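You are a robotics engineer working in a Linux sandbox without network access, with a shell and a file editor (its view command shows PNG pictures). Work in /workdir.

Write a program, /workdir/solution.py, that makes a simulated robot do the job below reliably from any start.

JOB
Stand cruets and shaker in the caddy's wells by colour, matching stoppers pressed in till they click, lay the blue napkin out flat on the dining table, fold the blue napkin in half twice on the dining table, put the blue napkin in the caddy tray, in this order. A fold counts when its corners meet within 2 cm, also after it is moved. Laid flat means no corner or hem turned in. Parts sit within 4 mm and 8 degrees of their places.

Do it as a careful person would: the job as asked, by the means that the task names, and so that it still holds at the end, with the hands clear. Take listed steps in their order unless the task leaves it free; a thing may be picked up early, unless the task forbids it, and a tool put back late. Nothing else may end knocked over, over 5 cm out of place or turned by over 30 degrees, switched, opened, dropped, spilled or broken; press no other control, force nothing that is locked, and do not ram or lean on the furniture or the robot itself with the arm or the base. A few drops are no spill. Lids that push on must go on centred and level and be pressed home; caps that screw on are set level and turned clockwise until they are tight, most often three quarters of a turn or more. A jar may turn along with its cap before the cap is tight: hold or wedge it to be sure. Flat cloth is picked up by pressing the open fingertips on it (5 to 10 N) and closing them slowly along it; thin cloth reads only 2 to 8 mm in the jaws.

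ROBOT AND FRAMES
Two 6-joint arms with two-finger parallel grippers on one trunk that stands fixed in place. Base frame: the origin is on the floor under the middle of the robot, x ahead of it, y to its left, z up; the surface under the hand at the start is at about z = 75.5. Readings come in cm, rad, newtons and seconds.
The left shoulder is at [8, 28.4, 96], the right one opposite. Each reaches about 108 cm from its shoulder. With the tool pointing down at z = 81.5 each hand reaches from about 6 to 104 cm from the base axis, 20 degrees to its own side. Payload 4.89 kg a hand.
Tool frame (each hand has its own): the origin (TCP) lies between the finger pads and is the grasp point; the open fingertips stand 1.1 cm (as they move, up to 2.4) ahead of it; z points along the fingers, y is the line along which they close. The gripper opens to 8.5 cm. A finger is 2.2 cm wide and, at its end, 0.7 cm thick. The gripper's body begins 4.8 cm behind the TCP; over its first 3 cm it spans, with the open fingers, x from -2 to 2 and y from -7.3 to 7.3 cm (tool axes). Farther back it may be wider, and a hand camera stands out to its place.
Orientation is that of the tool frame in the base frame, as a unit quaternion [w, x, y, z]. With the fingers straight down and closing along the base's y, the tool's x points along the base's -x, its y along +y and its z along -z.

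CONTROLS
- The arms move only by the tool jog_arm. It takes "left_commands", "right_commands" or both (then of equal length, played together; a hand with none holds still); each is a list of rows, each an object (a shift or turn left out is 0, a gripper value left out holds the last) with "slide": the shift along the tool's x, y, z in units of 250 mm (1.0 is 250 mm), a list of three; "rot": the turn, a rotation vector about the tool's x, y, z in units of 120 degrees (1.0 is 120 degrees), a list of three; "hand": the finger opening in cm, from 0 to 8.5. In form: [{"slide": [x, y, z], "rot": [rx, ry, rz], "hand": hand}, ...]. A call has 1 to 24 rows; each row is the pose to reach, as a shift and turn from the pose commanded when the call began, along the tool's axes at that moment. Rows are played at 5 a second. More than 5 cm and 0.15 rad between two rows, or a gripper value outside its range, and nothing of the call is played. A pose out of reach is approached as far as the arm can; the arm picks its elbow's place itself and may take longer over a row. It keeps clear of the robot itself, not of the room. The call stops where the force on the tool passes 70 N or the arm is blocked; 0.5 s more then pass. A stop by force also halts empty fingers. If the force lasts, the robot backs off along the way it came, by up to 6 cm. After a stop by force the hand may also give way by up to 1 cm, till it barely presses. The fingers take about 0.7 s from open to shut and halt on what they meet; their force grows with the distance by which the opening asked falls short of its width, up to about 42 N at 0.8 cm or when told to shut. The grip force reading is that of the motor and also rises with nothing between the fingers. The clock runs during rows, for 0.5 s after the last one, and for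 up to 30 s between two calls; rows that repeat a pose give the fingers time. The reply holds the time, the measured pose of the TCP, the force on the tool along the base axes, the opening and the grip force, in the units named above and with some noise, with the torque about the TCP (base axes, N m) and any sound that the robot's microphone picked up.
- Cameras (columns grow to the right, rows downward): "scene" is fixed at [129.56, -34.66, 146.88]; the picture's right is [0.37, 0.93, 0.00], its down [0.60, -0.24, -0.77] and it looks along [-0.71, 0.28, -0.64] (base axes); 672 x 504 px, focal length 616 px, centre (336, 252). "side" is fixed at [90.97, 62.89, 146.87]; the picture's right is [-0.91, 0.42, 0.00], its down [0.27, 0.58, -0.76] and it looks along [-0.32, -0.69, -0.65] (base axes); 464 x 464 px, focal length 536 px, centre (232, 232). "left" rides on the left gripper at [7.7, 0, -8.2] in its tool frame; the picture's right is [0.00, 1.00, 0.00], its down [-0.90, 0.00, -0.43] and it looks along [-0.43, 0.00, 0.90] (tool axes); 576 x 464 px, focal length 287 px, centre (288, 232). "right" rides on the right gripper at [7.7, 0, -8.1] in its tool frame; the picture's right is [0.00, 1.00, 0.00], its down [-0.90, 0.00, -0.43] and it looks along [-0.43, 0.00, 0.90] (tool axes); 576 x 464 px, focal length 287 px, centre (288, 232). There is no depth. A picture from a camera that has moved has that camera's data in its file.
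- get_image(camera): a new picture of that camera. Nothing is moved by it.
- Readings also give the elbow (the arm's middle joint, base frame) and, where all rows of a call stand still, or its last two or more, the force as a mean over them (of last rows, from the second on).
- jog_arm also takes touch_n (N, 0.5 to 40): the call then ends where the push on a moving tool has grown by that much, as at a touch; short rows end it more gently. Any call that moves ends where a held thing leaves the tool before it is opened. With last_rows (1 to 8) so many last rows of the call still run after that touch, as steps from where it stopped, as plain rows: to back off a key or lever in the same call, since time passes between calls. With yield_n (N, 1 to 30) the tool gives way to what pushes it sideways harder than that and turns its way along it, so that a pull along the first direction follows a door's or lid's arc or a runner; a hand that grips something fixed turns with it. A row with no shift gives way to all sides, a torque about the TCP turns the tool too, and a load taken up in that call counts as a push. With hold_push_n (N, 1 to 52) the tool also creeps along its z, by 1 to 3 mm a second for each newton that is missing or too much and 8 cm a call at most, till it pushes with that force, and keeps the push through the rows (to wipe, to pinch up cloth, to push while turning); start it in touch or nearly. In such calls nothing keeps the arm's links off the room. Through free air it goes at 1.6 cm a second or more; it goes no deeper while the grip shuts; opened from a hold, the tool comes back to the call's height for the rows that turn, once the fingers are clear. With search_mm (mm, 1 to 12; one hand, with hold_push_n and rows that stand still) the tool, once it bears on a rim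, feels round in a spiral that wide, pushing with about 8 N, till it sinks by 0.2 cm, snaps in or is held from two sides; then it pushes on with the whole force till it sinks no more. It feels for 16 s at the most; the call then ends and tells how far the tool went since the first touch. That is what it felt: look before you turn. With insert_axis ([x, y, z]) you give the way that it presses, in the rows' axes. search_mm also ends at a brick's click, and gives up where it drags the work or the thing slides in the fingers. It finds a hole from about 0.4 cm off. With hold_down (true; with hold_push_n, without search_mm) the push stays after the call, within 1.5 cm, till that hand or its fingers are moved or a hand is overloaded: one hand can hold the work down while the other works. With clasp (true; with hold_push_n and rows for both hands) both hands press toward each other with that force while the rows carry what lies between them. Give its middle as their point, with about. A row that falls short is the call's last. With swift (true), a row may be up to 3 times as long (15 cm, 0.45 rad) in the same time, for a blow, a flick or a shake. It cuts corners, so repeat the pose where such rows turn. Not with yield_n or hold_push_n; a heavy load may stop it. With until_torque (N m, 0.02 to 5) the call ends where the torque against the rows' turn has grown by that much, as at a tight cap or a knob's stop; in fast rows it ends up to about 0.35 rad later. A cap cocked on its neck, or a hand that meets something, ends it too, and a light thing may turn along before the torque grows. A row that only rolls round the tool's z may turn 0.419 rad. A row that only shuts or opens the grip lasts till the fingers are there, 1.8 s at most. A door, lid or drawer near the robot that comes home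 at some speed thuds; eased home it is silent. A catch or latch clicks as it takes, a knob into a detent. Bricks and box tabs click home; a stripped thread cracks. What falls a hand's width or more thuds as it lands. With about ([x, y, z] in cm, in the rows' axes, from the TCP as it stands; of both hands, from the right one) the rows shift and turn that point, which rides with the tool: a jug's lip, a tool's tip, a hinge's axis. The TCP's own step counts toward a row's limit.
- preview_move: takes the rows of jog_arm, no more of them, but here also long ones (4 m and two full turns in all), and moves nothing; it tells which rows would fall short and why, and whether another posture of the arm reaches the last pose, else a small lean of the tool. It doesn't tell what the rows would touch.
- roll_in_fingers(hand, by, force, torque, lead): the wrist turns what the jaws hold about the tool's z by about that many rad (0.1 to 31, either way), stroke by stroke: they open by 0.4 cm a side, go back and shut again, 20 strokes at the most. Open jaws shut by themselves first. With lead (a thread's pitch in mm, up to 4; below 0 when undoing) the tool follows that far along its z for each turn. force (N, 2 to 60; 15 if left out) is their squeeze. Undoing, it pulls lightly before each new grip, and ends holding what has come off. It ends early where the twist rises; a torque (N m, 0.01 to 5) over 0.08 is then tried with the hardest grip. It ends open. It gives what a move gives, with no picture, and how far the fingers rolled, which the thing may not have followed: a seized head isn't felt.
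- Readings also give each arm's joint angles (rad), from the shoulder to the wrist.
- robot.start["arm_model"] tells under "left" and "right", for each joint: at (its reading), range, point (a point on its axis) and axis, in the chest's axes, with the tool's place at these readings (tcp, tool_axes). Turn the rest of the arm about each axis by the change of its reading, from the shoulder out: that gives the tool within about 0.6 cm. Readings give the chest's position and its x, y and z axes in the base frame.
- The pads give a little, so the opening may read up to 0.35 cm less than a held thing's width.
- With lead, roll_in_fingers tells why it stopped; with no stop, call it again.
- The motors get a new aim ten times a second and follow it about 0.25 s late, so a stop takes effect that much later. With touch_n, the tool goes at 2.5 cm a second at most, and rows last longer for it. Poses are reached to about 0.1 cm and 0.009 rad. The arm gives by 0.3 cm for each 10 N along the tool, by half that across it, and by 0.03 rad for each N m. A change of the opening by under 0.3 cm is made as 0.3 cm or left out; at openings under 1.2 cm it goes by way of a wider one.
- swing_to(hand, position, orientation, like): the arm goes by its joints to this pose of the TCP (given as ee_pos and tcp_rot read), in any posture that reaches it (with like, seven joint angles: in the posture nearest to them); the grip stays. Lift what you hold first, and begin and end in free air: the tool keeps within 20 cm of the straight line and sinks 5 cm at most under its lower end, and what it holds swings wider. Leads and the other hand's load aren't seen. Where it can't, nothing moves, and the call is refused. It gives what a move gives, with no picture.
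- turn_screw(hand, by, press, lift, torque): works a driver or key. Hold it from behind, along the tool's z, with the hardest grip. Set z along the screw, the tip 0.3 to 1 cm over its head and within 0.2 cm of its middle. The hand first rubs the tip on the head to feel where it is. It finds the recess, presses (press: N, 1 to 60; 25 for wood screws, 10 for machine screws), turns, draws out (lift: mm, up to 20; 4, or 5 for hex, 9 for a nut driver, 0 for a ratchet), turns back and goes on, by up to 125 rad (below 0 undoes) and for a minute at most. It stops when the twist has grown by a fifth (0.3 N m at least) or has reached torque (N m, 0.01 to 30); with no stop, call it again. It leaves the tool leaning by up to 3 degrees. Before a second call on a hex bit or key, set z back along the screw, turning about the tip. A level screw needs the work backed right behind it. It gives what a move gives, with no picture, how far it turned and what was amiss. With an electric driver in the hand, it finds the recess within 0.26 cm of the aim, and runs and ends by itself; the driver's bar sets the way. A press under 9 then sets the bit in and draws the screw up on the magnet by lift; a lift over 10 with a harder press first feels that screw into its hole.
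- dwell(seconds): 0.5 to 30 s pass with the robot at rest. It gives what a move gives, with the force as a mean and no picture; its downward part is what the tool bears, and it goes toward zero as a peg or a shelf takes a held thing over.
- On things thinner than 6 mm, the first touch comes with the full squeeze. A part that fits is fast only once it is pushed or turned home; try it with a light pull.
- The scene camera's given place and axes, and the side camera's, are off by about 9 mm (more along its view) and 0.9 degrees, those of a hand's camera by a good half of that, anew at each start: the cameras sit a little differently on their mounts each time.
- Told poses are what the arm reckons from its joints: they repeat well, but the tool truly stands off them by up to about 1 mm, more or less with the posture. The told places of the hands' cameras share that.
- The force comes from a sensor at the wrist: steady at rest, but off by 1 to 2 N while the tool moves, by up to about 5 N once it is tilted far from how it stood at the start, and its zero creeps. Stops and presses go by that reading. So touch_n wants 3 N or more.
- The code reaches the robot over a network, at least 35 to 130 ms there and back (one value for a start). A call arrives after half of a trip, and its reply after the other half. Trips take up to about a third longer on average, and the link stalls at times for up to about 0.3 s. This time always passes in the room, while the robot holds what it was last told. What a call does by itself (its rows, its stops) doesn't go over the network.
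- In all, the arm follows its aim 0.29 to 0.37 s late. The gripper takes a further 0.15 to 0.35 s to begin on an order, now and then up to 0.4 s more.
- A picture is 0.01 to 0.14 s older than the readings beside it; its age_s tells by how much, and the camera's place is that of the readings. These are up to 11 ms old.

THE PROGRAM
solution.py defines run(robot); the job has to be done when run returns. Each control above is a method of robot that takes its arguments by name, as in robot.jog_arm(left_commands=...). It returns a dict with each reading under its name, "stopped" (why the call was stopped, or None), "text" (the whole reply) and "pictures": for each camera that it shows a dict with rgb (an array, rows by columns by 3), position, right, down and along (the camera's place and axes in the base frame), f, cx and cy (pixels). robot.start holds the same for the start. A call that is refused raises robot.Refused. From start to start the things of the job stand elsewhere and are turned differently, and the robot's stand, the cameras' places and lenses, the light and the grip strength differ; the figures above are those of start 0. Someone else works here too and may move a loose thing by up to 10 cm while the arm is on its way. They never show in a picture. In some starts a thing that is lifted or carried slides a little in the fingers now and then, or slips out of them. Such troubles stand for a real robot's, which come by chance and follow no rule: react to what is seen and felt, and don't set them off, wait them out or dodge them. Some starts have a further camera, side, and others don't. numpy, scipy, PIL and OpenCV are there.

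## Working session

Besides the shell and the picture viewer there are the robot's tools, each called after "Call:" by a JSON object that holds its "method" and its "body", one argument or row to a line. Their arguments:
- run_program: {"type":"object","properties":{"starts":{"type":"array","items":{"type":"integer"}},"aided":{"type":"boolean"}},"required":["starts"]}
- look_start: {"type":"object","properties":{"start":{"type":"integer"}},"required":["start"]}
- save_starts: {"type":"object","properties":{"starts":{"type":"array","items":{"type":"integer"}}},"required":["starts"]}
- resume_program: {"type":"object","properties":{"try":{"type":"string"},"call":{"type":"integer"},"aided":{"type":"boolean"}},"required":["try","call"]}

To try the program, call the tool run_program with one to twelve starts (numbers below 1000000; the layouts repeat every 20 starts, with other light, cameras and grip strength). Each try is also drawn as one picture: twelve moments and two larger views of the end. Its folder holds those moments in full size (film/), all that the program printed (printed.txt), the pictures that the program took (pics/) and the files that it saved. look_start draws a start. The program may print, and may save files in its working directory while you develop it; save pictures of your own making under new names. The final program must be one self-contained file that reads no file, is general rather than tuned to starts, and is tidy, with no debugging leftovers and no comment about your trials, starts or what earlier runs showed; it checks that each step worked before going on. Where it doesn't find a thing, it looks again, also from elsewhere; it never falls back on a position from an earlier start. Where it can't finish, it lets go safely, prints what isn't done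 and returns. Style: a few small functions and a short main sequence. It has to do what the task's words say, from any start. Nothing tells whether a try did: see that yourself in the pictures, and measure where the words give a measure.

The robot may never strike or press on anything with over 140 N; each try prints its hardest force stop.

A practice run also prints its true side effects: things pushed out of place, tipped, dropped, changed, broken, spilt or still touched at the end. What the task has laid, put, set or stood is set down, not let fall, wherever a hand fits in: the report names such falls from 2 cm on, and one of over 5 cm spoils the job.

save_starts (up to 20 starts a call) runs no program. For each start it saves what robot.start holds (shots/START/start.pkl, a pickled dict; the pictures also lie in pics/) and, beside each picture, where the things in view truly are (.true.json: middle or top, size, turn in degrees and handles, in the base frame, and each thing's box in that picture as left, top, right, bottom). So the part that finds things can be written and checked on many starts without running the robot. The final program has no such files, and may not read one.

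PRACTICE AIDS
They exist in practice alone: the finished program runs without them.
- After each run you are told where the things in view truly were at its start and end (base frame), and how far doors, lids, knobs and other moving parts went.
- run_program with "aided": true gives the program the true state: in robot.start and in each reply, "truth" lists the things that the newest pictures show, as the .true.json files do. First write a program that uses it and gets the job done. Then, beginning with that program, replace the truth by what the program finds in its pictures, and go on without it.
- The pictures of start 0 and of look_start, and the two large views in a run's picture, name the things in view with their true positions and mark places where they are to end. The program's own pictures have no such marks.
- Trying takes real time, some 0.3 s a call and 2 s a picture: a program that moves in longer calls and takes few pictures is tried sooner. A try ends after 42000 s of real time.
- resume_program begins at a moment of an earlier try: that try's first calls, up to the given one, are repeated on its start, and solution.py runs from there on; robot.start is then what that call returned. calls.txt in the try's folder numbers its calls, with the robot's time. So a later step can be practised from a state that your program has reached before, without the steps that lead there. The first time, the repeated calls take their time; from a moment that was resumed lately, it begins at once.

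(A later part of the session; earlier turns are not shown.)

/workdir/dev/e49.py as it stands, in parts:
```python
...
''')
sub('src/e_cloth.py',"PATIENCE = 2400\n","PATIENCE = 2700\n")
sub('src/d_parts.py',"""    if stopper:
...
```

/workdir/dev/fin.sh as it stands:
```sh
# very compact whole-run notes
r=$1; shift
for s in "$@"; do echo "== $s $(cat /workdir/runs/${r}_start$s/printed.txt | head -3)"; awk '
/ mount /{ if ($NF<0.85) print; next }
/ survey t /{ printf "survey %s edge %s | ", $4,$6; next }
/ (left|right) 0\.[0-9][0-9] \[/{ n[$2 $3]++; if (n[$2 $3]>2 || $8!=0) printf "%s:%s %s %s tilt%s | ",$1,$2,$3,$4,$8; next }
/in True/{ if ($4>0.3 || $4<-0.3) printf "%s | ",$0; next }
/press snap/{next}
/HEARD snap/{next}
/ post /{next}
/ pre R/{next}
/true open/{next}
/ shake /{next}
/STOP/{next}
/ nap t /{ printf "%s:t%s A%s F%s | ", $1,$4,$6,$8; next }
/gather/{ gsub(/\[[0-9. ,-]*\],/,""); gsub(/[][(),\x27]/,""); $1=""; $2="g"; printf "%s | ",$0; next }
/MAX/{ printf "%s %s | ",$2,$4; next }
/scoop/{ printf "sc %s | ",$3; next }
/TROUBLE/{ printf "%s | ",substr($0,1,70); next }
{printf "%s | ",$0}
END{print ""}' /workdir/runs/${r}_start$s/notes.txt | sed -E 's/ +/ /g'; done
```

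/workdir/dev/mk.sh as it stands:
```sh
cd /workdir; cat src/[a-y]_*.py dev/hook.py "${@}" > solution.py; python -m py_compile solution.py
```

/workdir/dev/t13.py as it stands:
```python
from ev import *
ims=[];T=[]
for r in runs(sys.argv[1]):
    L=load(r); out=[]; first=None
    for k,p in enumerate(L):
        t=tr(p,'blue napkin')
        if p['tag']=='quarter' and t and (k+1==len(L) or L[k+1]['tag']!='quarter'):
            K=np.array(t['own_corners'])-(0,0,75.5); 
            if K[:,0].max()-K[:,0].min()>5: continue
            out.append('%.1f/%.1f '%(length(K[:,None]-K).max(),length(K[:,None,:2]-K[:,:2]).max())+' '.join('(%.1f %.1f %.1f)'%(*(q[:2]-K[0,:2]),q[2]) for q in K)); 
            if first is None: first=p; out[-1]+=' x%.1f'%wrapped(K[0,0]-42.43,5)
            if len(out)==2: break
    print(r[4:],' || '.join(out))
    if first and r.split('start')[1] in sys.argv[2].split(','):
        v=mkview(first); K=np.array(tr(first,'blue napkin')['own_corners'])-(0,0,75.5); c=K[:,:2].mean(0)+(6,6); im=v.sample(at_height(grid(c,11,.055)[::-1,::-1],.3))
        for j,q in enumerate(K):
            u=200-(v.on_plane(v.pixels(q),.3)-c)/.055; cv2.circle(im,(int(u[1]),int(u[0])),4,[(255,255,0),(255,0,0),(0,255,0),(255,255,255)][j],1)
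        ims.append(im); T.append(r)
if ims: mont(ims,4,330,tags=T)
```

Call:
{"method": "resume_program", "body": {
  "try": "060_start101",
  "call": 140,
  "aided": true
}}

```text
start 101: the program ran to its end; ended at 346 s after 25 calls; force stops 0; side effects: none; picture: runs/065_start101/film.png
truly, at the start (base frame, cm): table caddy middle [66.2, -32.2, 77.0], turned -87.0 degrees; soy cruet middle [66.9, 27.5, 80.0], turned -94.0 degrees; vinegar cruet middle [75.1, 35.9, 80.0], turned -94.0 degrees; chili cruet middle [74.4, 26.9, 80.0], turned -94.0 degrees; sesame shaker middle [67.6, 36.5, 79.2], turned -94.0 degrees; black stopper middle [60.2, 38.0, 77.0], turned -94.0 degrees; white stopper middle [59.4, 27.0, 77.0], turned -94.0 degrees; red stopper middle [59.8, 32.5, 77.0], turned -94.0 degrees; blue napkin middle [66.5, 2.1, 77.4], its own corners [[57.6, -4.1, 75.7], [60.0, 4.9, 75.6], [64.3, 16.3, 77.3], [77.2, -3.7, 75.6]], 33% lying open; dining table top [85.0, 0.0, 75.5], turned 90.0 degrees; caddy tray top [63.1, -32.3, 76.1], turned -87.0 degrees; yellow drying tray middle [66.8, 32.0, 76.0], turned -94.0 degrees
truly, at the end (base frame, cm): table caddy middle [66.3, -32.2, 77.0], turned -87.0 degrees; soy cruet middle [76.1, -23.8, 80.1], turned 107.0 degrees; vinegar cruet middle [75.1, 35.9, 80.0], turned -94.0 degrees; chili cruet middle [74.4, 26.9, 80.0], turned -94.0 degrees; sesame shaker middle [67.6, 36.5, 79.2], turned -94.0 degrees; black stopper middle [60.2, 38.0, 77.0], turned -94.0 degrees; white stopper middle [59.4, 27.0, 77.0], turned -94.0 degrees; red stopper middle [59.8, 32.5, 77.0], turned -94.0 degrees; blue napkin middle [66.5, 2.1, 77.4], its own corners [[57.6, -4.1, 75.7], [60.0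, 4.9, 75.6], [64.3, 16.3, 77.3], [77.2, -3.7, 75.6]], 33% lying open; dining table top [85.0, 0.0, 75.5], turned 90.0 degrees; caddy tray top [63.2, -32.4, 76.1], turned -87.0 degrees; yellow drying tray middle [66.8, 32.0, 76.0], turned -94.0 degrees
```

```bash
cd /workdir/dev; cut -c1-130 ../runs/065_start101/notes.txt; sed -i 's/PATIENCE = 2700/PATIENCE = 1700/' ../src/e_cloth.py; sh mk.sh
```

```text
  13    FEEL soy cruet True
  18    FEEL vinegar cruet False
  25    FEEL black stopper False
```

Call:
{"method": "run_program", "body": {
  "starts": [120,121,125,128,129,132,133,134,135,136,137,138],
  "aided": true
}}

```text
start 120: the program ran to its end; ended at 1243 s after 518 calls; force stops 0; side effects: none; picture: runs/066_start120/film.png
truly, at the start (base frame, cm): table caddy middle [66.0, -36.0, 77.0], turned -90.0 degrees; soy cruet middle [63.3, 21.5, 80.0], turned -90.0 degrees; vinegar cruet middle [70.8, 30.5, 80.0], turned -90.0 degrees; chili cruet middle [70.8, 21.5, 80.0], turned -90.0 degrees; sesame shaker middle [63.3, 30.5, 79.2], turned -90.0 degrees; black stopper middle [55.8, 31.6, 77.0], turned -90.0 degrees; white stopper middle [55.8, 20.6, 77.0], turned -90.0 degrees; red stopper middle [55.8, 26.1, 77.0], turned -90.0 degrees; blue napkin middle [66.5, -2.9, 77.4], its own corners [[57.6, -9.1, 75.7], [60.0, -0.1, 75.6], [64.3, 11.3, 77.3], [77.2, -8.7, 75.6]], 33% lying open; dining table top [85.0, -5.0, 75.5], turned 90.0 degrees; caddy tray top [62.9, -36.0, 76.1], turned -90.0 degrees; yellow drying tray middle [62.8, 26.0, 76.0], turned -90.0 degrees
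truly, at the end (base frame, cm): table caddy middle [66.0, -35.5, 77.0], turned -91.0 degrees; soy cruet middle [76.3, -27.9, 80.1], turned -92.0 degrees; vinegar cruet middle [76.3, -33.1, 80.1], turned -91.0 degrees; chili cruet middle [76.2, -38.3, 80.1], turned -97.0 degrees; sesame shaker middle [76.1, -43.4, 79.3], turned -93.0 degrees; black stopper middle [76.3, -27.9, 84.3], turned -86.0 degrees; white stopper middle [76.3, -33.1, 84.3], turned -91.0 degrees; red stopper middle [76.2, -38.3, 84.3], turned -92.0 degrees; blue napkin middle [62.5, -37.4, 76.4], its own corners [[54.8, -41.7, 76.5], [54.3, -43.1, 76.3], [54.4, -43.2, 76.2], [55.2, -42.1, 77.3]], 26% lying open; dining table top [85.0, -5.0, 75.5], turned 90.0 degrees; caddy tray top [62.9, -35.5, 76.1], turned -91.0 degrees; yellow drying tray middle [62.8, 26.0, 76.0], turned -90.0 degrees

start 121: the program ran to its end; ended at 925 s after 401 calls; force stops 0; side effects: none; picture: runs/066_start121/film.png
truly, at the start (base frame, cm): table caddy middle [66.2, -32.2, 77.0], turned -87.0 degrees; soy cruet middle [66.9, 27.5, 80.0], turned -94.0 degrees; vinegar cruet middle [75.1, 35.9, 80.0], turned -94.0 degrees; chili cruet middle [74.4, 26.9, 80.0], turned -94.0 degrees; sesame shaker middle [67.6, 36.5, 79.2], turned -94.0 degrees; black stopper middle [60.2, 38.0, 77.0], turned -94.0 degrees; white stopper middle [59.4, 27.0, 77.0], turned -94.0 degrees; red stopper middle [59.8, 32.5, 77.0], turned -94.0 degrees; blue napkin middle [66.5, 2.1, 77.4], its own corners [[57.6, -4.1, 75.7], [60.0, 4.9, 75.6], [64.3, 16.3, 77.3], [77.2, -3.7, 75.6]], 33% lying open; dining table top [85.0, 0.0, 75.5], turned 90.0 degrees; caddy tray top [63.1, -32.3, 76.1], turned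 -87.0 degrees; yellow drying tray middle [66.8, 32.0, 76.0], turned -94.0 degrees
truly, at the end (base frame, cm): table caddy middle [66.2, -32.0, 77.0], turned -87.0 degrees; soy cruet middle [76.0, -23.6, 80.1], turned -91.0 degrees; vinegar cruet middle [76.3, -28.8, 80.1], turned -90.0 degrees; chili cruet middle [76.6, -34.1, 80.1], turned -91.0 degrees; sesame shaker middle [76.9, -39.2, 79.3], turned -92.0 degrees; black stopper middle [76.0, -23.6, 84.3], turned -90.0 degrees; white stopper middle [76.3, -28.8, 84.3], turned -91.0 degrees; red stopper middle [76.6, -34.1, 84.3], turned -92.0 degrees; blue napkin middle [62.0, -33.5, 76.4], its own corners [[55.2, -39.7, 76.4], [55.3, -40.4, 76.3], [55.3, -40.7, 76.2], [55.5, -40.3, 76.6]], 25% lying open; dining table top [85.0, 0.0, 75.5], turned 90.0 degrees; caddy tray top [63.1, -32.2, 76.1], turned -87.0 degrees; yellow drying tray middle [66.8, 32.0, 76.0], turned -94.0 degrees

start 125: the program ran to its end; ended at 797 s after 348 calls; force stops 0; side effects: none; picture: runs/066_start125/film.png
truly, at the start (base frame, cm): table caddy middle [64.9, -42.2, 77.0], turned -93.0 degrees; soy cruet middle [63.0, 17.6, 80.0], turned -96.0 degrees; vinegar cruet middle [71.4, 25.8, 80.0], turned -96.0 degrees; chili cruet middle [70.5, 16.9, 80.0], turned -96.0 degrees; sesame shaker middle [63.9, 26.6, 79.2], turned -96.0 degrees; black stopper middle [56.5, 28.3, 77.0], turned -96.0 degrees; white stopper middle [55.4, 17.4, 77.0], turned -96.0 degrees; red stopper middle [56.0, 22.9, 77.0], turned -96.0 degrees; blue napkin middle [66.5, -7.9, 77.4], its own corners [[57.6, -14.1, 75.7], [60.0, -5.1, 75.6], [64.3, 6.3, 77.3], [77.2, -13.7, 75.6]], 33% lying open; dining table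 top [85.0, -10.0, 75.5], turned 90.0 degrees; caddy tray top [61.8, -42.1, 76.1], turned -93.0 degrees; yellow drying tray middle [62.9, 22.2, 76.0], turned -96.0 degrees
truly, at the end (base frame, cm): table caddy middle [64.9, -42.0, 77.0], turned -93.0 degrees; soy cruet middle [75.6, -34.8, 80.1], turned -98.0 degrees; vinegar cruet middle [75.3, -40.1, 80.1], turned -97.0 degrees; chili cruet middle [75.0, -45.1, 80.1], turned -98.0 degrees; sesame shaker middle [74.6, -50.4, 79.3], turned -99.0 degrees; black stopper middle [75.6, -34.8, 84.3], turned -100.0 degrees; white stopper middle [75.3, -40.1, 84.3], turned -99.0 degrees; red stopper middle [75.0, -45.1, 84.3], turned -98.0 degrees; blue napkin middle [61.6, -42.9, 76.4], its own corners [[53.8, -48.2, 76.6], [53.4, -48.5, 76.3], [53.1, -48.4, 76.2], [54.0, -48.3, 76.7]], 26% lying open; dining table top [85.0, -10.0, 75.5], turned 90.0 degrees; caddy tray top [61.8, -41.8, 76.1], turned -93.0 degrees; yellow drying tray middle [62.9, 22.2, 76.0], turned -96.0 degrees

start 128: the program ran to its end; ended at 862 s after 376 calls; force stops 0; side effects: none; picture: runs/066_start128/film.png
truly, at the start (base frame, cm): table caddy middle [76.0, -41.0, 77.0], turned -90.0 degrees; soy cruet middle [76.2, 16.9, 80.0], turned -94.0 degrees; vinegar cruet middle [84.3, 25.4, 80.0], turned -94.0 degrees; chili cruet middle [83.7, 16.4, 80.0], turned -94.0 degrees; sesame shaker middle [76.8, 25.9, 79.2], turned -94.0 degrees; black stopper middle [69.3, 27.3, 77.0], turned -94.0 degrees; white stopper middle [68.7, 16.4, 77.0], turned -94.0 degrees; red stopper middle [69.0, 21.9, 77.0], turned -94.0 degrees; blue napkin middle [76.5, -7.9, 77.4], its own corners [[67.6, -14.1, 75.7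], [70.0, -5.1, 75.6], [74.3, 6.3, 77.3], [87.2, -13.7, 75.6]], 33% lying open; dining table top [95.0, -10.0, 75.5], turned 90.0 degrees; caddy tray top [72.9, -41.0, 76.1], turned -90.0 degrees; yellow drying tray middle [76.0, 21.4, 76.0], turned -94.0 degrees
truly, at the end (base frame, cm): table caddy middle [76.1, -40.9, 77.0], turned -90.0 degrees; soy cruet middle [86.3, -33.0, 80.1], turned -94.0 degrees; vinegar cruet middle [86.3, -38.3, 80.1], turned -95.0 degrees; chili cruet middle [86.4, -43.4, 80.1], turned -94.0 degrees; sesame shaker middle [86.4, -48.7, 79.3], turned -94.0 degrees; black stopper middle [86.3, -33.0, 84.3], turned -94.0 degrees; white stopper middle [86.3, -38.3, 84.3], turned -94.0 degrees; red stopper middle [86.4, -43.4, 84.3], turned -94.0 degrees; blue napkin middle [70.9, -42.0, 76.5], its own corners [[65.5, -48.2, 76.5], [64.8, -49.1, 76.4], [64.8, -49.2, 76.2], [65.0, -48.2, 76.6]], 24% lying open; dining table top [95.0, -10.0, 75.5], turned 90.0 degrees; caddy tray top [73.0, -40.9, 76.1], turned -90.0 degrees; yellow drying tray middle [76.0, 21.4, 76.0], turned -94.0 degrees

start 129: the program ran to its end; ended at 956 s after 395 calls; force stops 0; side effects: none; picture: runs/066_start129/film.png
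truly, at the start (base frame, cm): table caddy middle [64.9, -46.1, 77.0], turned -90.0 degrees; soy cruet middle [65.6, 12.5, 80.0], turned -87.0 degrees; vinegar cruet middle [72.7, 21.9, 80.0], turned -87.0 degrees; chili cruet middle [73.1, 12.9, 80.0], turned -87.0 degrees; sesame shaker middle [65.2, 21.5, 79.2], turned -87.0 degrees; black stopper middle [57.6, 22.1, 77.0], turned -87.0 degrees; white stopper middle [58.2, 11.1, 77.0], turned -87.0 degrees; red stopper middle [57.9, 16.6, 77.0], turned -87.0 degrees; blue napkin middle [66.5, -12.9, 77.4], its own corners [[57.6, -19.1, 75.7], [60.0, -10.1, 75.6], [64.3, 1.3, 77.3], [77.2, -18.7, 75.6]], 33% lying open; dining table top [85.0, -15.0, 75.5], turned 90.0 degrees; caddy tray top [61.8, -46.1, 76.1], turned -90.0 degrees; yellow drying tray middle [64.9, 17.0, 76.0], turned -87.0 degrees
truly, at the end (base frame, cm): table caddy middle [65.1, -46.0, 77.0], turned -91.0 degrees; soy cruet middle [75.6, -38.5, 80.1], turned -57.0 degrees; vinegar cruet middle [75.4, -43.7, 80.1], turned -88.0 degrees; chili cruet middle [75.3, -48.9, 80.1], turned -79.0 degrees; sesame shaker middle [75.2, -54.0, 79.3], turned -83.0 degrees; black stopper middle [75.6, -38.5, 84.3], turned -96.0 degrees; white stopper middle [75.4, -43.7, 84.3], turned -113.0 degrees; red stopper middle [75.3, -48.9, 84.3], turned -90.0 degrees; blue napkin middle [61.3, -47.8, 76.4], its own corners [[54.2, -53.8, 76.8], [53.4, -53.6, 76.9], [53.4, -53.6, 76.8], [54.4, -53.4, 77.2]], 26% lying open; dining table top [85.0, -15.0, 75.5], turned 90.0 degrees; caddy tray top [62.0, -46.0, 76.1], turned -91.0 degrees; yellow drying tray middle [64.9, 17.0, 76.0], turned -87.0 degrees

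start 132: the program ran to its end; ended at 894 s after 389 calls; force stops 0; side effects: none; picture: runs/066_start132/film.png
truly, at the start (base frame, cm): table caddy middle [70.0, -27.4, 77.0], turned -95.0 degrees; soy cruet middle [68.0, 32.0, 80.0], turned -116.0 degrees; vinegar cruet middle [78.7, 36.9, 80.0], turned -116.0 degrees; chili cruet middle [74.7, 28.8, 80.0], turned -116.0 degrees; sesame shaker middle [71.9, 40.1, 79.2], turned -116.0 degrees; black stopper middle [65.6, 44.3, 77.0], turned -116.0 degrees; white stopper middle [60.8, 34.4, 77.0], turned -116.0 degrees; red stopper middle [63.2, 39.3, 77.0], turned -116.0 degrees; blue napkin middle [71.5, 7.2, 77.4], its own corners [[62.6, 0.9, 75.7], [64.9, 9.9, 75.6], [69.3, 21.4, 77.3], [82.2, 1.4, 75.6]], 33% lying open; dining table top [90.0, 5.0, 75.5], turned 90.0 degrees; caddy tray top [67.0, -27.2, 76.1], turned -95.0 degrees; yellow drying tray middle [69.5, 36.3, 76.0], turned -116.0 degrees
truly, at the end (base frame, cm): table caddy middle [70.2, -27.4, 77.0], turned -95.0 degrees; soy cruet middle [81.0, -20.5, 80.1], turned -122.0 degrees; vinegar cruet middle [80.6, -25.7, 80.1], turned -109.0 degrees; chili cruet middle [80.2, -30.8, 80.1], turned -120.0 degrees; sesame shaker middle [79.7, -36.0, 79.3], turned -120.0 degrees; black stopper middle [81.0, -20.5, 84.3], turned -122.0 degrees; white stopper middle [80.6, -25.7, 84.3], turned -120.0 degrees; red stopper middle [80.2, -30.8, 84.3], turned -122.0 degrees; blue napkin middle [65.8, -27.9, 76.4], its own corners [[58.8, -34.0, 76.4], [58.6, -34.5, 76.3], [58.3, -34.5, 76.2], [58.9, -34.4, 76.6]], 26% lying open; dining table top [90.0, 5.0, 75.5], turned 90.0 degrees; caddy tray top [67.1, -27.2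, 76.1], turned -95.0 degrees; yellow drying tray middle [69.5, 36.3, 76.0], turned -116.0 degrees

start 133: the program ran to its end; ended at 812 s after 354 calls; force stops 0; side effects: none; picture: runs/066_start133/film.png
truly, at the start (base frame, cm): table caddy middle [64.7, -46.7, 77.0], turned -91.0 degrees; soy cruet middle [65.7, 12.1, 80.0], turned -94.0 degrees; vinegar cruet middle [73.7, 20.6, 80.0], turned -94.0 degrees; chili cruet middle [73.2, 11.6, 80.0], turned -94.0 degrees; sesame shaker middle [66.2, 21.0, 79.2], turned -94.0 degrees; black stopper middle [58.8, 22.5, 77.0], turned -94.0 degrees; white stopper middle [58.1, 11.5, 77.0], turned -94.0 degrees; red stopper middle [58.5, 17.0, 77.0], turned -94.0 degrees; blue napkin middle [66.5, -12.8, 77.4], its own corners [[57.6, -19.1, 75.7], [60.0, -10.1, 75.6], [64.3, 1.4, 77.3], [77.2, -18.6, 75.6]], 33% lying open; dining table top [85.0, -15.0, 75.5], turned 90.0 degrees; caddy tray top [61.6, -46.6, 76.1], turned -91.0 degrees; yellow drying tray middle [65.5, 16.6, 76.0], turned -94.0 degrees
truly, at the end (base frame, cm): table caddy middle [64.7, -46.7, 77.0], turned -91.0 degrees; soy cruet middle [75.1, -39.0, 80.1], turned -79.0 degrees; vinegar cruet middle [75.0, -44.3, 80.1], turned -95.0 degrees; chili cruet middle [75.0, -49.5, 80.1], turned -94.0 degrees; sesame shaker middle [74.8, -54.7, 79.3], turned -96.0 degrees; black stopper middle [75.1, -39.0, 84.3], turned -95.0 degrees; white stopper middle [75.0, -44.3, 84.4], turned -114.0 degrees; red stopper middle [75.0, -49.5, 84.3], turned -66.0 degrees; blue napkin middle [60.6, -48.2, 76.6], its own corners [[54.9, -54.8, 76.7], [53.4, -54.8, 76.9], [53.2, -54.8, 76.8], [55.1, -54.0, 76.8]], 26% lying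 open; dining table top [85.0, -15.0, 75.5], turned 90.0 degrees; caddy tray top [61.6, -46.6, 76.1], turned -91.0 degrees; yellow drying tray middle [65.5, 16.6, 76.0], turned -94.0 degrees
The white stopper is in its cruet, but gave no click.

start 134: the program ran to its end; ended at 1724 s after 719 calls; force stops 0; side effects: none; picture: runs/066_start134/film.png
truly, at the start (base frame, cm): table caddy middle [66.0, -36.0, 77.0], turned -90.0 degrees; soy cruet middle [64.7, 21.7, 80.0], turned -102.0 degrees; vinegar cruet middle [73.9, 28.9, 80.0], turned -102.0 degrees; chili cruet middle [72.0, 20.1, 80.0], turned -102.0 degrees; sesame shaker middle [66.6, 30.5, 79.2], turned -102.0 degrees; black stopper middle [59.4, 33.1, 77.0], turned -102.0 degrees; white stopper middle [57.1, 22.4, 77.0], turned -102.0 degrees; red stopper middle [58.3, 27.7, 77.0], turned -102.0 degrees; blue napkin middle [66.5, -2.9, 77.4], its own corners [[57.6, -9.1, 75.7], [60.0, -0.1, 75.6], [64.3, 11.3, 77.3], [77.2, -8.7, 75.6]], 33% lying open; dining table top [85.0, -5.0, 75.5], turned 90.0 degrees; caddy tray top [62.9, -36.0, 76.1], turned -90.0 degrees; yellow drying tray middle [65.1, 26.2, 76.0], turned -102.0 degrees
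truly, at the end (base frame, cm): table caddy middle [66.1, -35.8, 77.0], turned -90.0 degrees; soy cruet middle [76.3, -27.9, 80.1], turned -100.0 degrees; vinegar cruet middle [76.4, -33.1, 80.1], turned -101.0 degrees; chili cruet middle [76.4, -38.4, 80.1], turned -102.0 degrees; sesame shaker middle [76.4, -43.5, 79.3], turned -101.0 degrees; black stopper middle [76.3, -27.9, 84.3], turned -102.0 degrees; white stopper middle [76.4, -33.1, 84.3], turned 2.0 degrees; red stopper middle [76.4, -38.4, 84.3], turned 145.0 degrees; blue napkin middle [61.9, -37.0, 76.5], its own corners [[54.9, -44.0, 76.6], [55.8, -44.8, 76.2], [56.8, -44.2, 77.6], [57.0, -43.9, 77.2]], 26% lying open; dining table top [85.0, -5.0, 75.5], turned 90.0 degrees; caddy tray top [63.0, -35.9, 76.1], turned -90.0 degrees; yellow drying tray middle [65.1, 26.2, 76.0], turned -102.0 degrees

start 135: the program ran to its end; ended at 1036 s after 409 calls; force stops 0; side effects: none; picture: runs/066_start135/film.png
truly, at the start (base frame, cm): table caddy middle [65.0, -47.3, 77.0], turned -85.0 degrees; soy cruet middle [65.5, 12.3, 80.0], turned -93.0 degrees; vinegar cruet middle [73.4, 21.0, 80.0], turned -93.0 degrees; chili cruet middle [73.0, 12.0, 80.0], turned -93.0 degrees; sesame shaker middle [65.9, 21.3, 79.2], turned -93.0 degrees; black stopper middle [58.4, 22.6, 77.0], turned -93.0 degrees; white stopper middle [57.9, 11.6, 77.0], turned -93.0 degrees; red stopper middle [58.2, 17.1, 77.0], turned -93.0 degrees; blue napkin middle [66.5, -12.9, 77.4], its own corners [[57.6, -19.1, 75.7], [60.0, -10.1, 75.6], [64.3, 1.3, 77.3], [77.2, -18.7, 75.6]], 33% lying open; dining table top [85.0, -15.0, 75.5], turned 90.0 degrees; caddy tray top [61.9, -47.6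, 76.1], turned -85.0 degrees; yellow drying tray middle [65.2, 16.8, 76.0], turned -93.0 degrees
truly, at the end (base frame, cm): table caddy middle [65.3, -46.6, 77.0], turned -88.0 degrees; soy cruet middle [75.2, -38.5, 80.1], turned -86.0 degrees; vinegar cruet middle [75.4, -43.8, 80.1], turned -90.0 degrees; chili cruet middle [75.6, -48.9, 80.1], turned -90.0 degrees; sesame shaker middle [75.8, -54.1, 79.3], turned -173.0 degrees; black stopper middle [75.2, -38.5, 84.3], turned -89.0 degrees; white stopper middle [75.4, -43.8, 84.3], turned -87.0 degrees; red stopper middle [75.6, -48.9, 84.3], turned -89.0 degrees; blue napkin middle [61.6, -48.3, 76.4], its own corners [[55.2, -54.7, 76.6], [54.3, -54.9, 76.3], [54.7, -55.2, 76.2], [55.0, -54.1, 77.0]], 26% lying open; dining table top [85.0, -15.0, 75.5], turned 90.0 degrees; caddy tray top [62.2, -46.8, 76.1], turned -88.0 degrees; yellow drying tray middle [65.2, 16.8, 76.0], turned -93.0 degrees

start 136: the program ran to its end; ended at 870 s after 366 calls; force stops 0; side effects: none; picture: runs/066_start136/film.png
truly, at the start (base frame, cm): table caddy middle [64.7, -42.5, 77.0], turned -85.0 degrees; soy cruet middle [65.3, 16.7, 80.0], turned -80.0 degrees; vinegar cruet middle [71.0, 26.9, 80.0], turned -80.0 degrees; chili cruet middle [72.7, 18.1, 80.0], turned -80.0 degrees; sesame shaker middle [63.7, 25.6, 79.2], turned -80.0 degrees; black stopper middle [56.1, 25.2, 77.0], turned -80.0 degrees; white stopper middle [58.1, 14.4, 77.0], turned -80.0 degrees; red stopper middle [57.1, 19.8, 77.0], turned -80.0 degrees; blue napkin middle [66.5, -7.9, 77.4], its own corners [[57.6, -14.1, 75.7], [60.0, -5.1, 75.6], [64.3, 6.3, 77.3], [77.2, -13.7, 75.6]], 33% lying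 open; dining table top [85.0, -10.0, 75.5], turned 90.0 degrees; caddy tray top [61.7, -42.8, 76.1], turned -85.0 degrees; yellow drying tray middle [64.0, 21.1, 76.0], turned -80.0 degrees
truly, at the end (base frame, cm): table caddy middle [64.8, -42.4, 77.0], turned -85.0 degrees; soy cruet middle [74.2, -33.6, 80.1], turned -74.0 degrees; vinegar cruet middle [74.7, -38.9, 80.1], turned -75.0 degrees; chili cruet middle [75.2, -44.1, 80.1], turned -74.0 degrees; sesame shaker middle [75.6, -49.2, 79.3], turned -71.0 degrees; black stopper middle [74.2, -33.6, 84.3], turned -76.0 degrees; white stopper middle [74.7, -38.9, 84.3], turned -75.0 degrees; red stopper middle [75.2, -44.1, 84.3], turned -75.0 degrees; blue napkin middle [60.9, -44.2, 76.4], its own corners [[53.9, -50.3, 76.4], [54.6, -51.3, 76.3], [54.6, -51.5, 76.2], [54.2, -50.8, 76.6]], 26% lying open; dining table top [85.0, -10.0, 75.5], turned 90.0 degrees; caddy tray top [61.7, -42.7, 76.1], turned -85.0 degrees; yellow drying tray middle [64.0, 21.1, 76.0], turned -80.0 degrees

start 137: the program ran to its end; ended at 566 s after 277 calls; force stops 0; side effects: none; picture: runs/066_start137/film.png
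truly, at the start (base frame, cm): table caddy middle [66.7, -36.8, 77.0], turned -91.0 degrees; soy cruet middle [65.8, 22.6, 80.0], turned -92.0 degrees; vinegar cruet middle [73.6, 31.4, 80.0], turned -92.0 degrees; chili cruet middle [73.3, 22.4, 80.0], turned -92.0 degrees; sesame shaker middle [66.1, 31.6, 79.2], turned -92.0 degrees; black stopper middle [58.6, 32.8, 77.0], turned -92.0 degrees; white stopper middle [58.3, 21.8, 77.0], turned -92.0 degrees; red stopper middle [58.4, 27.3, 77.0], turned -92.0 degrees; blue napkin middle [66.5, -2.9, 77.4], its own corners [[57.6, -9.1, 75.7], [60.0, -0.1, 75.6], [64.3, 11.3, 77.3], [77.2, -8.7, 75.6]], 33% lying open; dining table top [85.0, -5.0, 75.5], turned 90.0 degrees; caddy tray top [63.6, -36.8, 76.1], turned -91.0 degrees; yellow drying tray middle [65.4, 27.1, 76.0], turned -92.0 degrees
truly, at the end (base frame, cm): table caddy middle [66.7, -36.8, 77.0], turned -91.0 degrees; soy cruet middle [65.8, 22.6, 80.0], turned -92.0 degrees; vinegar cruet middle [73.6, 31.4, 80.0], turned -92.0 degrees; chili cruet middle [73.3, 22.4, 80.0], turned -92.0 degrees; sesame shaker middle [66.1, 31.6, 79.2], turned -92.0 degrees; black stopper middle [58.6, 32.8, 77.0], turned -92.0 degrees; white stopper middle [58.3, 21.8, 77.0], turned -92.0 degrees; red stopper middle [58.4, 27.3, 77.0], turned -92.0 degrees; blue napkin middle [66.5, -2.9, 77.4], its own corners [[57.6, -9.1, 75.7], [60.0, -0.1, 75.6], [64.3, 11.3, 77.3], [77.2, -8.7, 75.6]], 33% lying open; dining table top [85.0, -5.0, 75.5], turned 90.0 degrees; caddy tray top [63.6, -36.8, 76.1], turned -91.0 degrees; yellow drying tray middle [65.4, 27.1, 76.0], turned -92.0 degrees
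Stopped because the soy cruet was not found. Not done: bottles in their wells and stoppered; napkin laid flat; napkin folded twice; napkin in the caddy.

start 138: the program ran to its end; ended at 941 s after 390 calls; force stops 0; side effects: none; picture: runs/066_start138/film.png
truly, at the start (base frame, cm): table caddy middle [66.0, -26.0, 77.0], turned -90.0 degrees; soy cruet middle [65.1, 32.7, 80.0], turned -78.0 degrees; vinegar cruet middle [70.6, 43.0, 80.0], turned -78.0 degrees; chili cruet middle [72.5, 34.2, 80.0], turned -78.0 degrees; sesame shaker middle [63.3, 41.5, 79.2], turned -78.0 degrees; black stopper middle [55.7, 40.9, 77.0], turned -78.0 degrees; white stopper middle [58.0, 30.1, 77.0], turned -78.0 degrees; red stopper middle [56.9, 35.5, 77.0], turned -78.0 degrees; blue napkin middle [66.5, 7.1, 77.4], its own corners [[57.6, 0.9, 75.7], [60.0, 9.9, 75.6], [64.3, 21.3, 77.3], [77.2, 1.3, 75.6]], 33% lying open; dining table top [85.0, 5.0, 75.5], turned 90.0 degrees; caddy tray top [62.9, -26.0, 76.1], turned -90.0 degrees; yellow drying tray middle [63.7, 37.0, 76.0], turned -78.0 degrees
truly, at the end (base frame, cm): table caddy middle [66.5, -25.4, 77.0], turned -92.0 degrees; soy cruet middle [77.0, -17.9, 80.1], turned -79.0 degrees; vinegar cruet middle [76.9, -23.1, 80.1], turned -79.0 degrees; chili cruet middle [76.7, -28.3, 80.1], turned -80.0 degrees; sesame shaker middle [76.5, -33.5, 79.3], turned -79.0 degrees; black stopper middle [77.0, -17.9, 84.3], turned -80.0 degrees; white stopper middle [76.9, -23.1, 84.3], turned -80.0 degrees; red stopper middle [76.7, -28.3, 84.3], turned -82.0 degrees; blue napkin middle [62.1, -26.4, 76.4], its own corners [[55.0, -31.9, 76.5], [55.0, -33.2, 76.3], [54.9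, -33.3, 76.2], [55.0, -32.3, 76.5]], 26% lying open; dining table top [85.0, 5.0, 75.5], turned 90.0 degrees; caddy tray top [63.4, -25.3, 76.1], turned -92.0 degrees; yellow drying tray middle [63.7, 36.9, 76.0], turned -78.0 degrees
```

```bash
cd /workdir/dev; sh fin.sh 066 120 121 125 128 129 132 133 134 135 136 137 138 | cut -c1-620; python t13.py 066 x | cut -c1-190
```

```text
== 120 
survey 148.6 edge 42.44 | 249 in True 0.37 [-0.01, -0.01] | 293:t656 A0.33 F10.3 | g r 0.36 l 0.2 | 301 taut 22.05 | 313:t711 A0.89 F3.3 | 324:t738 A0.92 F1.81 | 340:t779 A0.95 F1.81 | 340 TUG 0 | 351:t810 A0.91 F2.29 | 367:t850 A0.95 F1.76 | 367 TUG 1 | 378:t884 A0.94 F1.59 | 394:t924 A0.96 F1.6 | 410:t965 A0.96 F1.52 | 410 TUG 2 | 421:t995 A0.96 F1.74 | 437:t1036 A0.96 F1.45 | 437 TUG 3 | 448:t1066 A0.93 F1.54 | 459:t1094 A0.97 F1.04 | 475:t1135 A0.97 F0.98 | g l 0.2 r 0.2 | sc 0.2 | 501:t1204 A0.25 F0.69 | true 1.4 | pre 1.4 | sc 0.36 | 517:t1241 A0.27 F0.9 | true 1.7 | 
== 121 
survey 144.2 edge 42.42 | 274 TROUBLE the black stopper is not in the fingers | 295:black stopper right tilt0 | 311:t683 A0.33 F10.17 | g r 0.36 l 0.21 | 319 taut 21.82 | 331:t741 A0.87 F3.77 | 347:t783 A0.99 F0.78 | 358:t807 A0.99 F0.57 | g l 0.24 r 0.21 | sc 0.21 | 384:t886 A0.26 F0.64 | true 1.0 | pre 1.0 | sc 0.33 | 400:t923 A0.26 F0.63 | true 1.0 | 
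== 125 
survey 139.9 edge 42.44 | 274:t604 A0.33 F10.25 | g r 0.21 l 0.23 | 282 taut 22.59 | 294:t660 A0.93 F1.96 | 305:t686 A1.0 F0.65 | g l 0.21 r 0.21 | sc 0.21 | 331:t759 A0.26 F0.5 | true 0.8 | pre 0.8 | sc 0.28 | 347:t796 A0.27 F0.71 | true 1.0 | 
== 128 
survey 147.0 edge 52.41 | 300:t671 A0.33 F10.37 | g r 0.21 l 0.21 | 308 taut 22.52 | 320:t723 A0.89 F2.87 | 331:t750 A0.99 F0.53 | g l 0.21 r 0.21 | sc 0.21 | 357:t820 A0.24 F0.91 | true 0.7 | pre 0.7 | sc 0.32 | 375:t860 A0.26 F1.09 | true 1.3 | 
== 129 
survey 168.6 edge 42.41 | 119 TROUBLE stopped in row 5 (right hand): the held thing left the to | 127:chili cruet right tilt0 | 210 TROUBLE the white stopper is not in the fingers | 219:white stopper left tilt90 | 234:white stopper right tilt90 | 245:white stopper right tilt0 | 316:t738 A0.32 F10.39 | g r 0.25 l 0.28 | 324 taut 22.66 | 336:t796 A0.89 F2.76 | 352:t840 A0.99 F0.62 | g l 0.36 r 0.25 | sc 0.2 | 378:t916 A0.25 F0.61 | true 1.0 | pre 1.0 | sc 0.36 | 394:t954 A0.26 F0.78 | true 1.1 | 
== 132 
survey 144.8 edge 47.47 | 314:t696 A0.33 F10.38 | g r 0.24 l 0.2 | 322 taut 23.81 | 335:t757 A0.95 F1.83 | 346:t782 A1.0 F0.53 | g l 0.24 r 0.48 | sc 0.2 | 372:t856 A0.26 F0.66 | true 0.8 | pre 0.8 | sc 0.35 | 388:t892 A0.26 F0.57 | true 0.7 | 
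== 133 The white stopper is in its cruet, but gave no click.
survey 170.5 edge 42.44 | 210 press | 270:t595 A0.32 F10.37 | g r 0.32 l 0.2 | 278 taut 22.49 | 290:t652 A0.91 F2.49 | 306:t694 A1.0 F0.59 | g l 0.32 r 0.24 | sc 0.2 | 334:t770 A0.25 F0.51 | true 2.4 | pre 2.4 | sc 0.36 | 353:t811 A0.27 F1.05 | true 2.1 | 
== 134 
survey 141.9 edge 42.44 | 126 TROUBLE stopped in row 7 (right hand): the held thing left the to | 133:soy cruet right tilt0 | 237:white stopper right tilt63 | 248:white stopper right tilt0 | 282:red stopper right tilt63 | 293:red stopper right tilt0 | 309:red stopper right tilt90 | 320:red stopper right tilt63 | 331:red stopper right tilt63 | 342:red stopper right tilt63 | 353:red stopper right tilt63 | 364:red stopper right tilt63 | 376:red stopper right tilt63 | 387:red stopper right tilt63 | 398:red stopper right tilt0 | 450:t1006 A0.21 F15.41 | true 19.2 | g r 0.41 | 453 UNRAVEL ['right'] | g l 0.24 | 469 tau
== 135 
survey 184.5 edge 42.42 | 147 TROUBLE the sesame shaker is not in the fingers | 286:t699 A0.32 F10.36 | g r 0.32 l 0.24 | 294 taut 23.16 | 306:t758 A0.88 F4.36 | 317:t787 A0.94 F1.47 | 333:t829 A0.96 F1.5 | 333 TUG 0 | 344:t862 A0.93 F1.69 | 355:t891 A0.97 F0.66 | 366:t920 A0.97 F0.65 | g l 0.24 r 0.24 | sc 0.2 | 392:t996 A0.25 F0.75 | true 1.5 | pre 1.5 | sc 0.32 | 408:t1034 A0.26 F0.92 | true 1.4 | 
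== 136 
survey 170.2 edge 42.44 | 165 TROUBLE the sesame shaker is not in the fingers | 172:sesame shaker right tilt0 | 289:t663 A0.33 F10.25 | g r 0.24 l 0.21 | 297 taut 22.35 | 309:t720 A0.9 F4.12 | 320:t748 A0.99 F0.59 | g l 0.24 r 0.21 | sc 0.21 | 348:t828 A0.25 F0.5 | true 1.0 | pre 1.0 | sc 0.32 | 365:t868 A0.26 F0.65 | true 1.4 | 
== 137 Stopped because the soy cruet was not found. Not done: bottles in their wells and stoppered; napkin laid flat; napkin folded twice; napkin in the caddy.
 90 TROUBLE the soy cruet was not found | 180 TROUBLE the soy cruet was not found | 270 TROUBLE the soy cruet was not found | 
== 138 
survey 164.0 edge 42.44 | 316:t742 A0.32 F10.33 | g r 0.2 l 0.23 | 324 taut 22.35 | 336:t799 A0.89 F4.79 | 347:t825 A0.99 F0.46 | g l 0.29 r 0.2 | sc 0.2 | 373:t901 A0.25 F0.55 | true 1.2 | pre 1.2 | sc 0.36 | 389:t938 A0.26 F0.95 | true 1.4 | 
start120 1.4/1.3 (0.0 0.0 0.4) (-1.1 0.7 0.1) (-1.2 0.4 -0.3) (-0.7 0.1 0.6) x0.5 || 1.7/1.6 (0.0 0.0 1.0) (-0.5 -1.4 0.8) (-0.4 -1.5 0.7) (0.4 -0.4 1.8)
start121 1.0/1.0 (0.0 0.0 0.3) (-0.4 0.0 0.1) (-0.7 0.0 0.0) (-1.0 -0.1 0.6) x0.4 || 1.0/1.0 (0.0 0.0 0.9) (0.1 -0.7 0.8) (0.1 -1.0 0.7) (0.3 -0.6 1.1)
start125 0.8/0.5 (0.0 0.0 0.5) (0.1 0.3 0.1) (0.0 0.4 0.0) (-0.1 -0.1 0.6) x-0.6 || 1.0/0.9 (0.0 0.0 1.1) (-0.4 -0.3 0.8) (-0.7 -0.2 0.7) (0.2 -0.1 1.2)
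start128 0.7/0.6 (0.0 0.0 0.4) (-0.5 0.3 0.1) (-0.5 0.1 0.0) (-0.3 0.3 0.4) x0.1 || 1.3/1.2 (0.0 0.0 1.0) (-0.7 -0.9 0.9) (-0.7 -1.0 0.7) (-0.5 0.0 1.1)
start129 1.0/1.0 (0.0 0.0 0.1) (0.3 1.0 0.2) (0.3 0.8 0.1) (0.4 0.2 0.7) x-0.9 || 1.1/1.0 (0.0 0.0 1.3) (-0.8 0.2 1.4) (-0.8 0.2 1.3) (0.2 0.4 1.7)
start132 0.8/0.7 (0.0 0.0 0.3) (-0.3 0.2 0.1) (-0.3 0.4 0.0) (-0.7 0.0 0.6) x-0.3 || 0.7/0.7 (0.0 0.0 0.9) (-0.2 -0.5 0.8) (-0.5 -0.5 0.7) (0.1 -0.4 1.1)
start133 2.4/2.4 (0.0 0.0 0.1) (0.8 2.2 0.3) (0.8 2.3 0.1) (0.8 0.2 0.5) x-1.1 || 2.1/2.1 (0.0 0.0 1.2) (-1.5 0.0 1.4) (-1.7 0.0 1.3) (0.2 0.8 1.3)
start134 1.9/1.9 (0.0 0.0 0.2) (-1.0 -1.0 -0.2) (-0.9 -1.2 1.2) (-0.7 -1.8 0.4) x0.3 || 2.2/2.1 (0.0 0.0 1.1) (0.9 -0.8 0.7) (1.9 -0.2 2.1) (2.1 0.1 1.7)
start135 1.5/0.9 (0.0 0.0 0.0) (0.1 0.9 0.0) (0.0 0.3 -0.7) (0.5 0.4 0.7) x-0.7 || 1.4/1.1 (0.0 0.0 1.1) (-0.9 -0.2 0.8) (-0.5 -0.5 0.7) (-0.2 0.6 1.5)
start136 1.0/1.0 (0.0 0.0 0.2) (-0.4 -0.3 0.1) (-0.8 -0.6 0.1) (-0.8 -0.1 0.7) x0.1 || 1.4/1.4 (0.0 0.0 0.9) (0.7 -1.0 0.8) (0.7 -1.2 0.7) (0.3 -0.5 1.1)
start137 
start138 1.2/0.8 (0.0 0.0 0.4) (-0.8 0.0 0.2) (-0.8 0.0 -0.5) (-0.7 -0.3 0.5) x0.2 || 1.4/1.4 (0.0 0.0 1.0) (0.0 -1.3 0.8) (-0.1 -1.4 0.7) (0.0 -0.4 1.0)
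```

```bash
cd /workdir; ls; wc -l src/*.py; ls dev; ls runs | tail -40
```

```text
__pycache__
dev
pics
runs
shots
solution.py
src
src_old
start0
versions
  234 src/a_base.py
  242 src/b_find.py
  183 src/c_survey.py
  192 src/d_parts.py
  351 src/e_cloth.py
   37 src/f_main.py
 1239 total
c1.py
cl.py
e1.py
e10.py
e11.py
e12.py
e13.py
e2.py
e20.py
e21.py
e22.py
e23.py
e24.py
e25.py
e3.py
e30.py
e31.py
e32.py
e33.py
e34.py
e35.py
e36.py
e37.py
e38.py
e39.py
e4.py
e40.py
e41.py
e42.py
e43.py
e44.py
e45.py
e46.py
e47.py
e48.py
e49.py
e5.py
e50.py
e51.py
e52.py
e53.py
e6.py
e7.py
e8.py
e9.py
ed.py
ev.py
ev_old.py
fin.sh
hook.py
ident.py
lib0.py
m0.png
m1.png
m2.png
mk.sh
mock.py
mont.py
mounts.py
mounts2.py
mounts3.py
ng.sh
nt.sh
quick.py
s2.py
s3.py
s4.py
s5.py
s6.py
sh.py
show.py
stowlog.py
summ.py
t1.py
t10.py
t11.py
t12.py
t13.py
t14.py
t15.py
t16.py
t17.py
t18.py
t2.py
t3.py
t4.py
t5.py
t6.py
t7.py
t8.py
t9.py
v0.py
x_cl2.py
x_cloth.py
x_gather.py
x_knock.py
x_mnt.py
x_prev.py
x_r2.py
x_res.py
x_survey.py
x_w.py
049_start39
050_start37
051_start37
052_start37
053_start36
054_start37
055_start37
056_start37
057_start36
058_start37
059_start36
060_start101
060_start102
060_start103
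060_start104
060_start105
060_start106
060_start107
060_start108
060_start109
060_start110
060_start111
060_start112
061_start101
062_start106
063_start110
064_start2
065_start101
066_start120
066_start121
066_start125
066_start128
066_start129
066_start132
066_start133
066_start134
066_start135
066_start136
066_start137
066_start138
```

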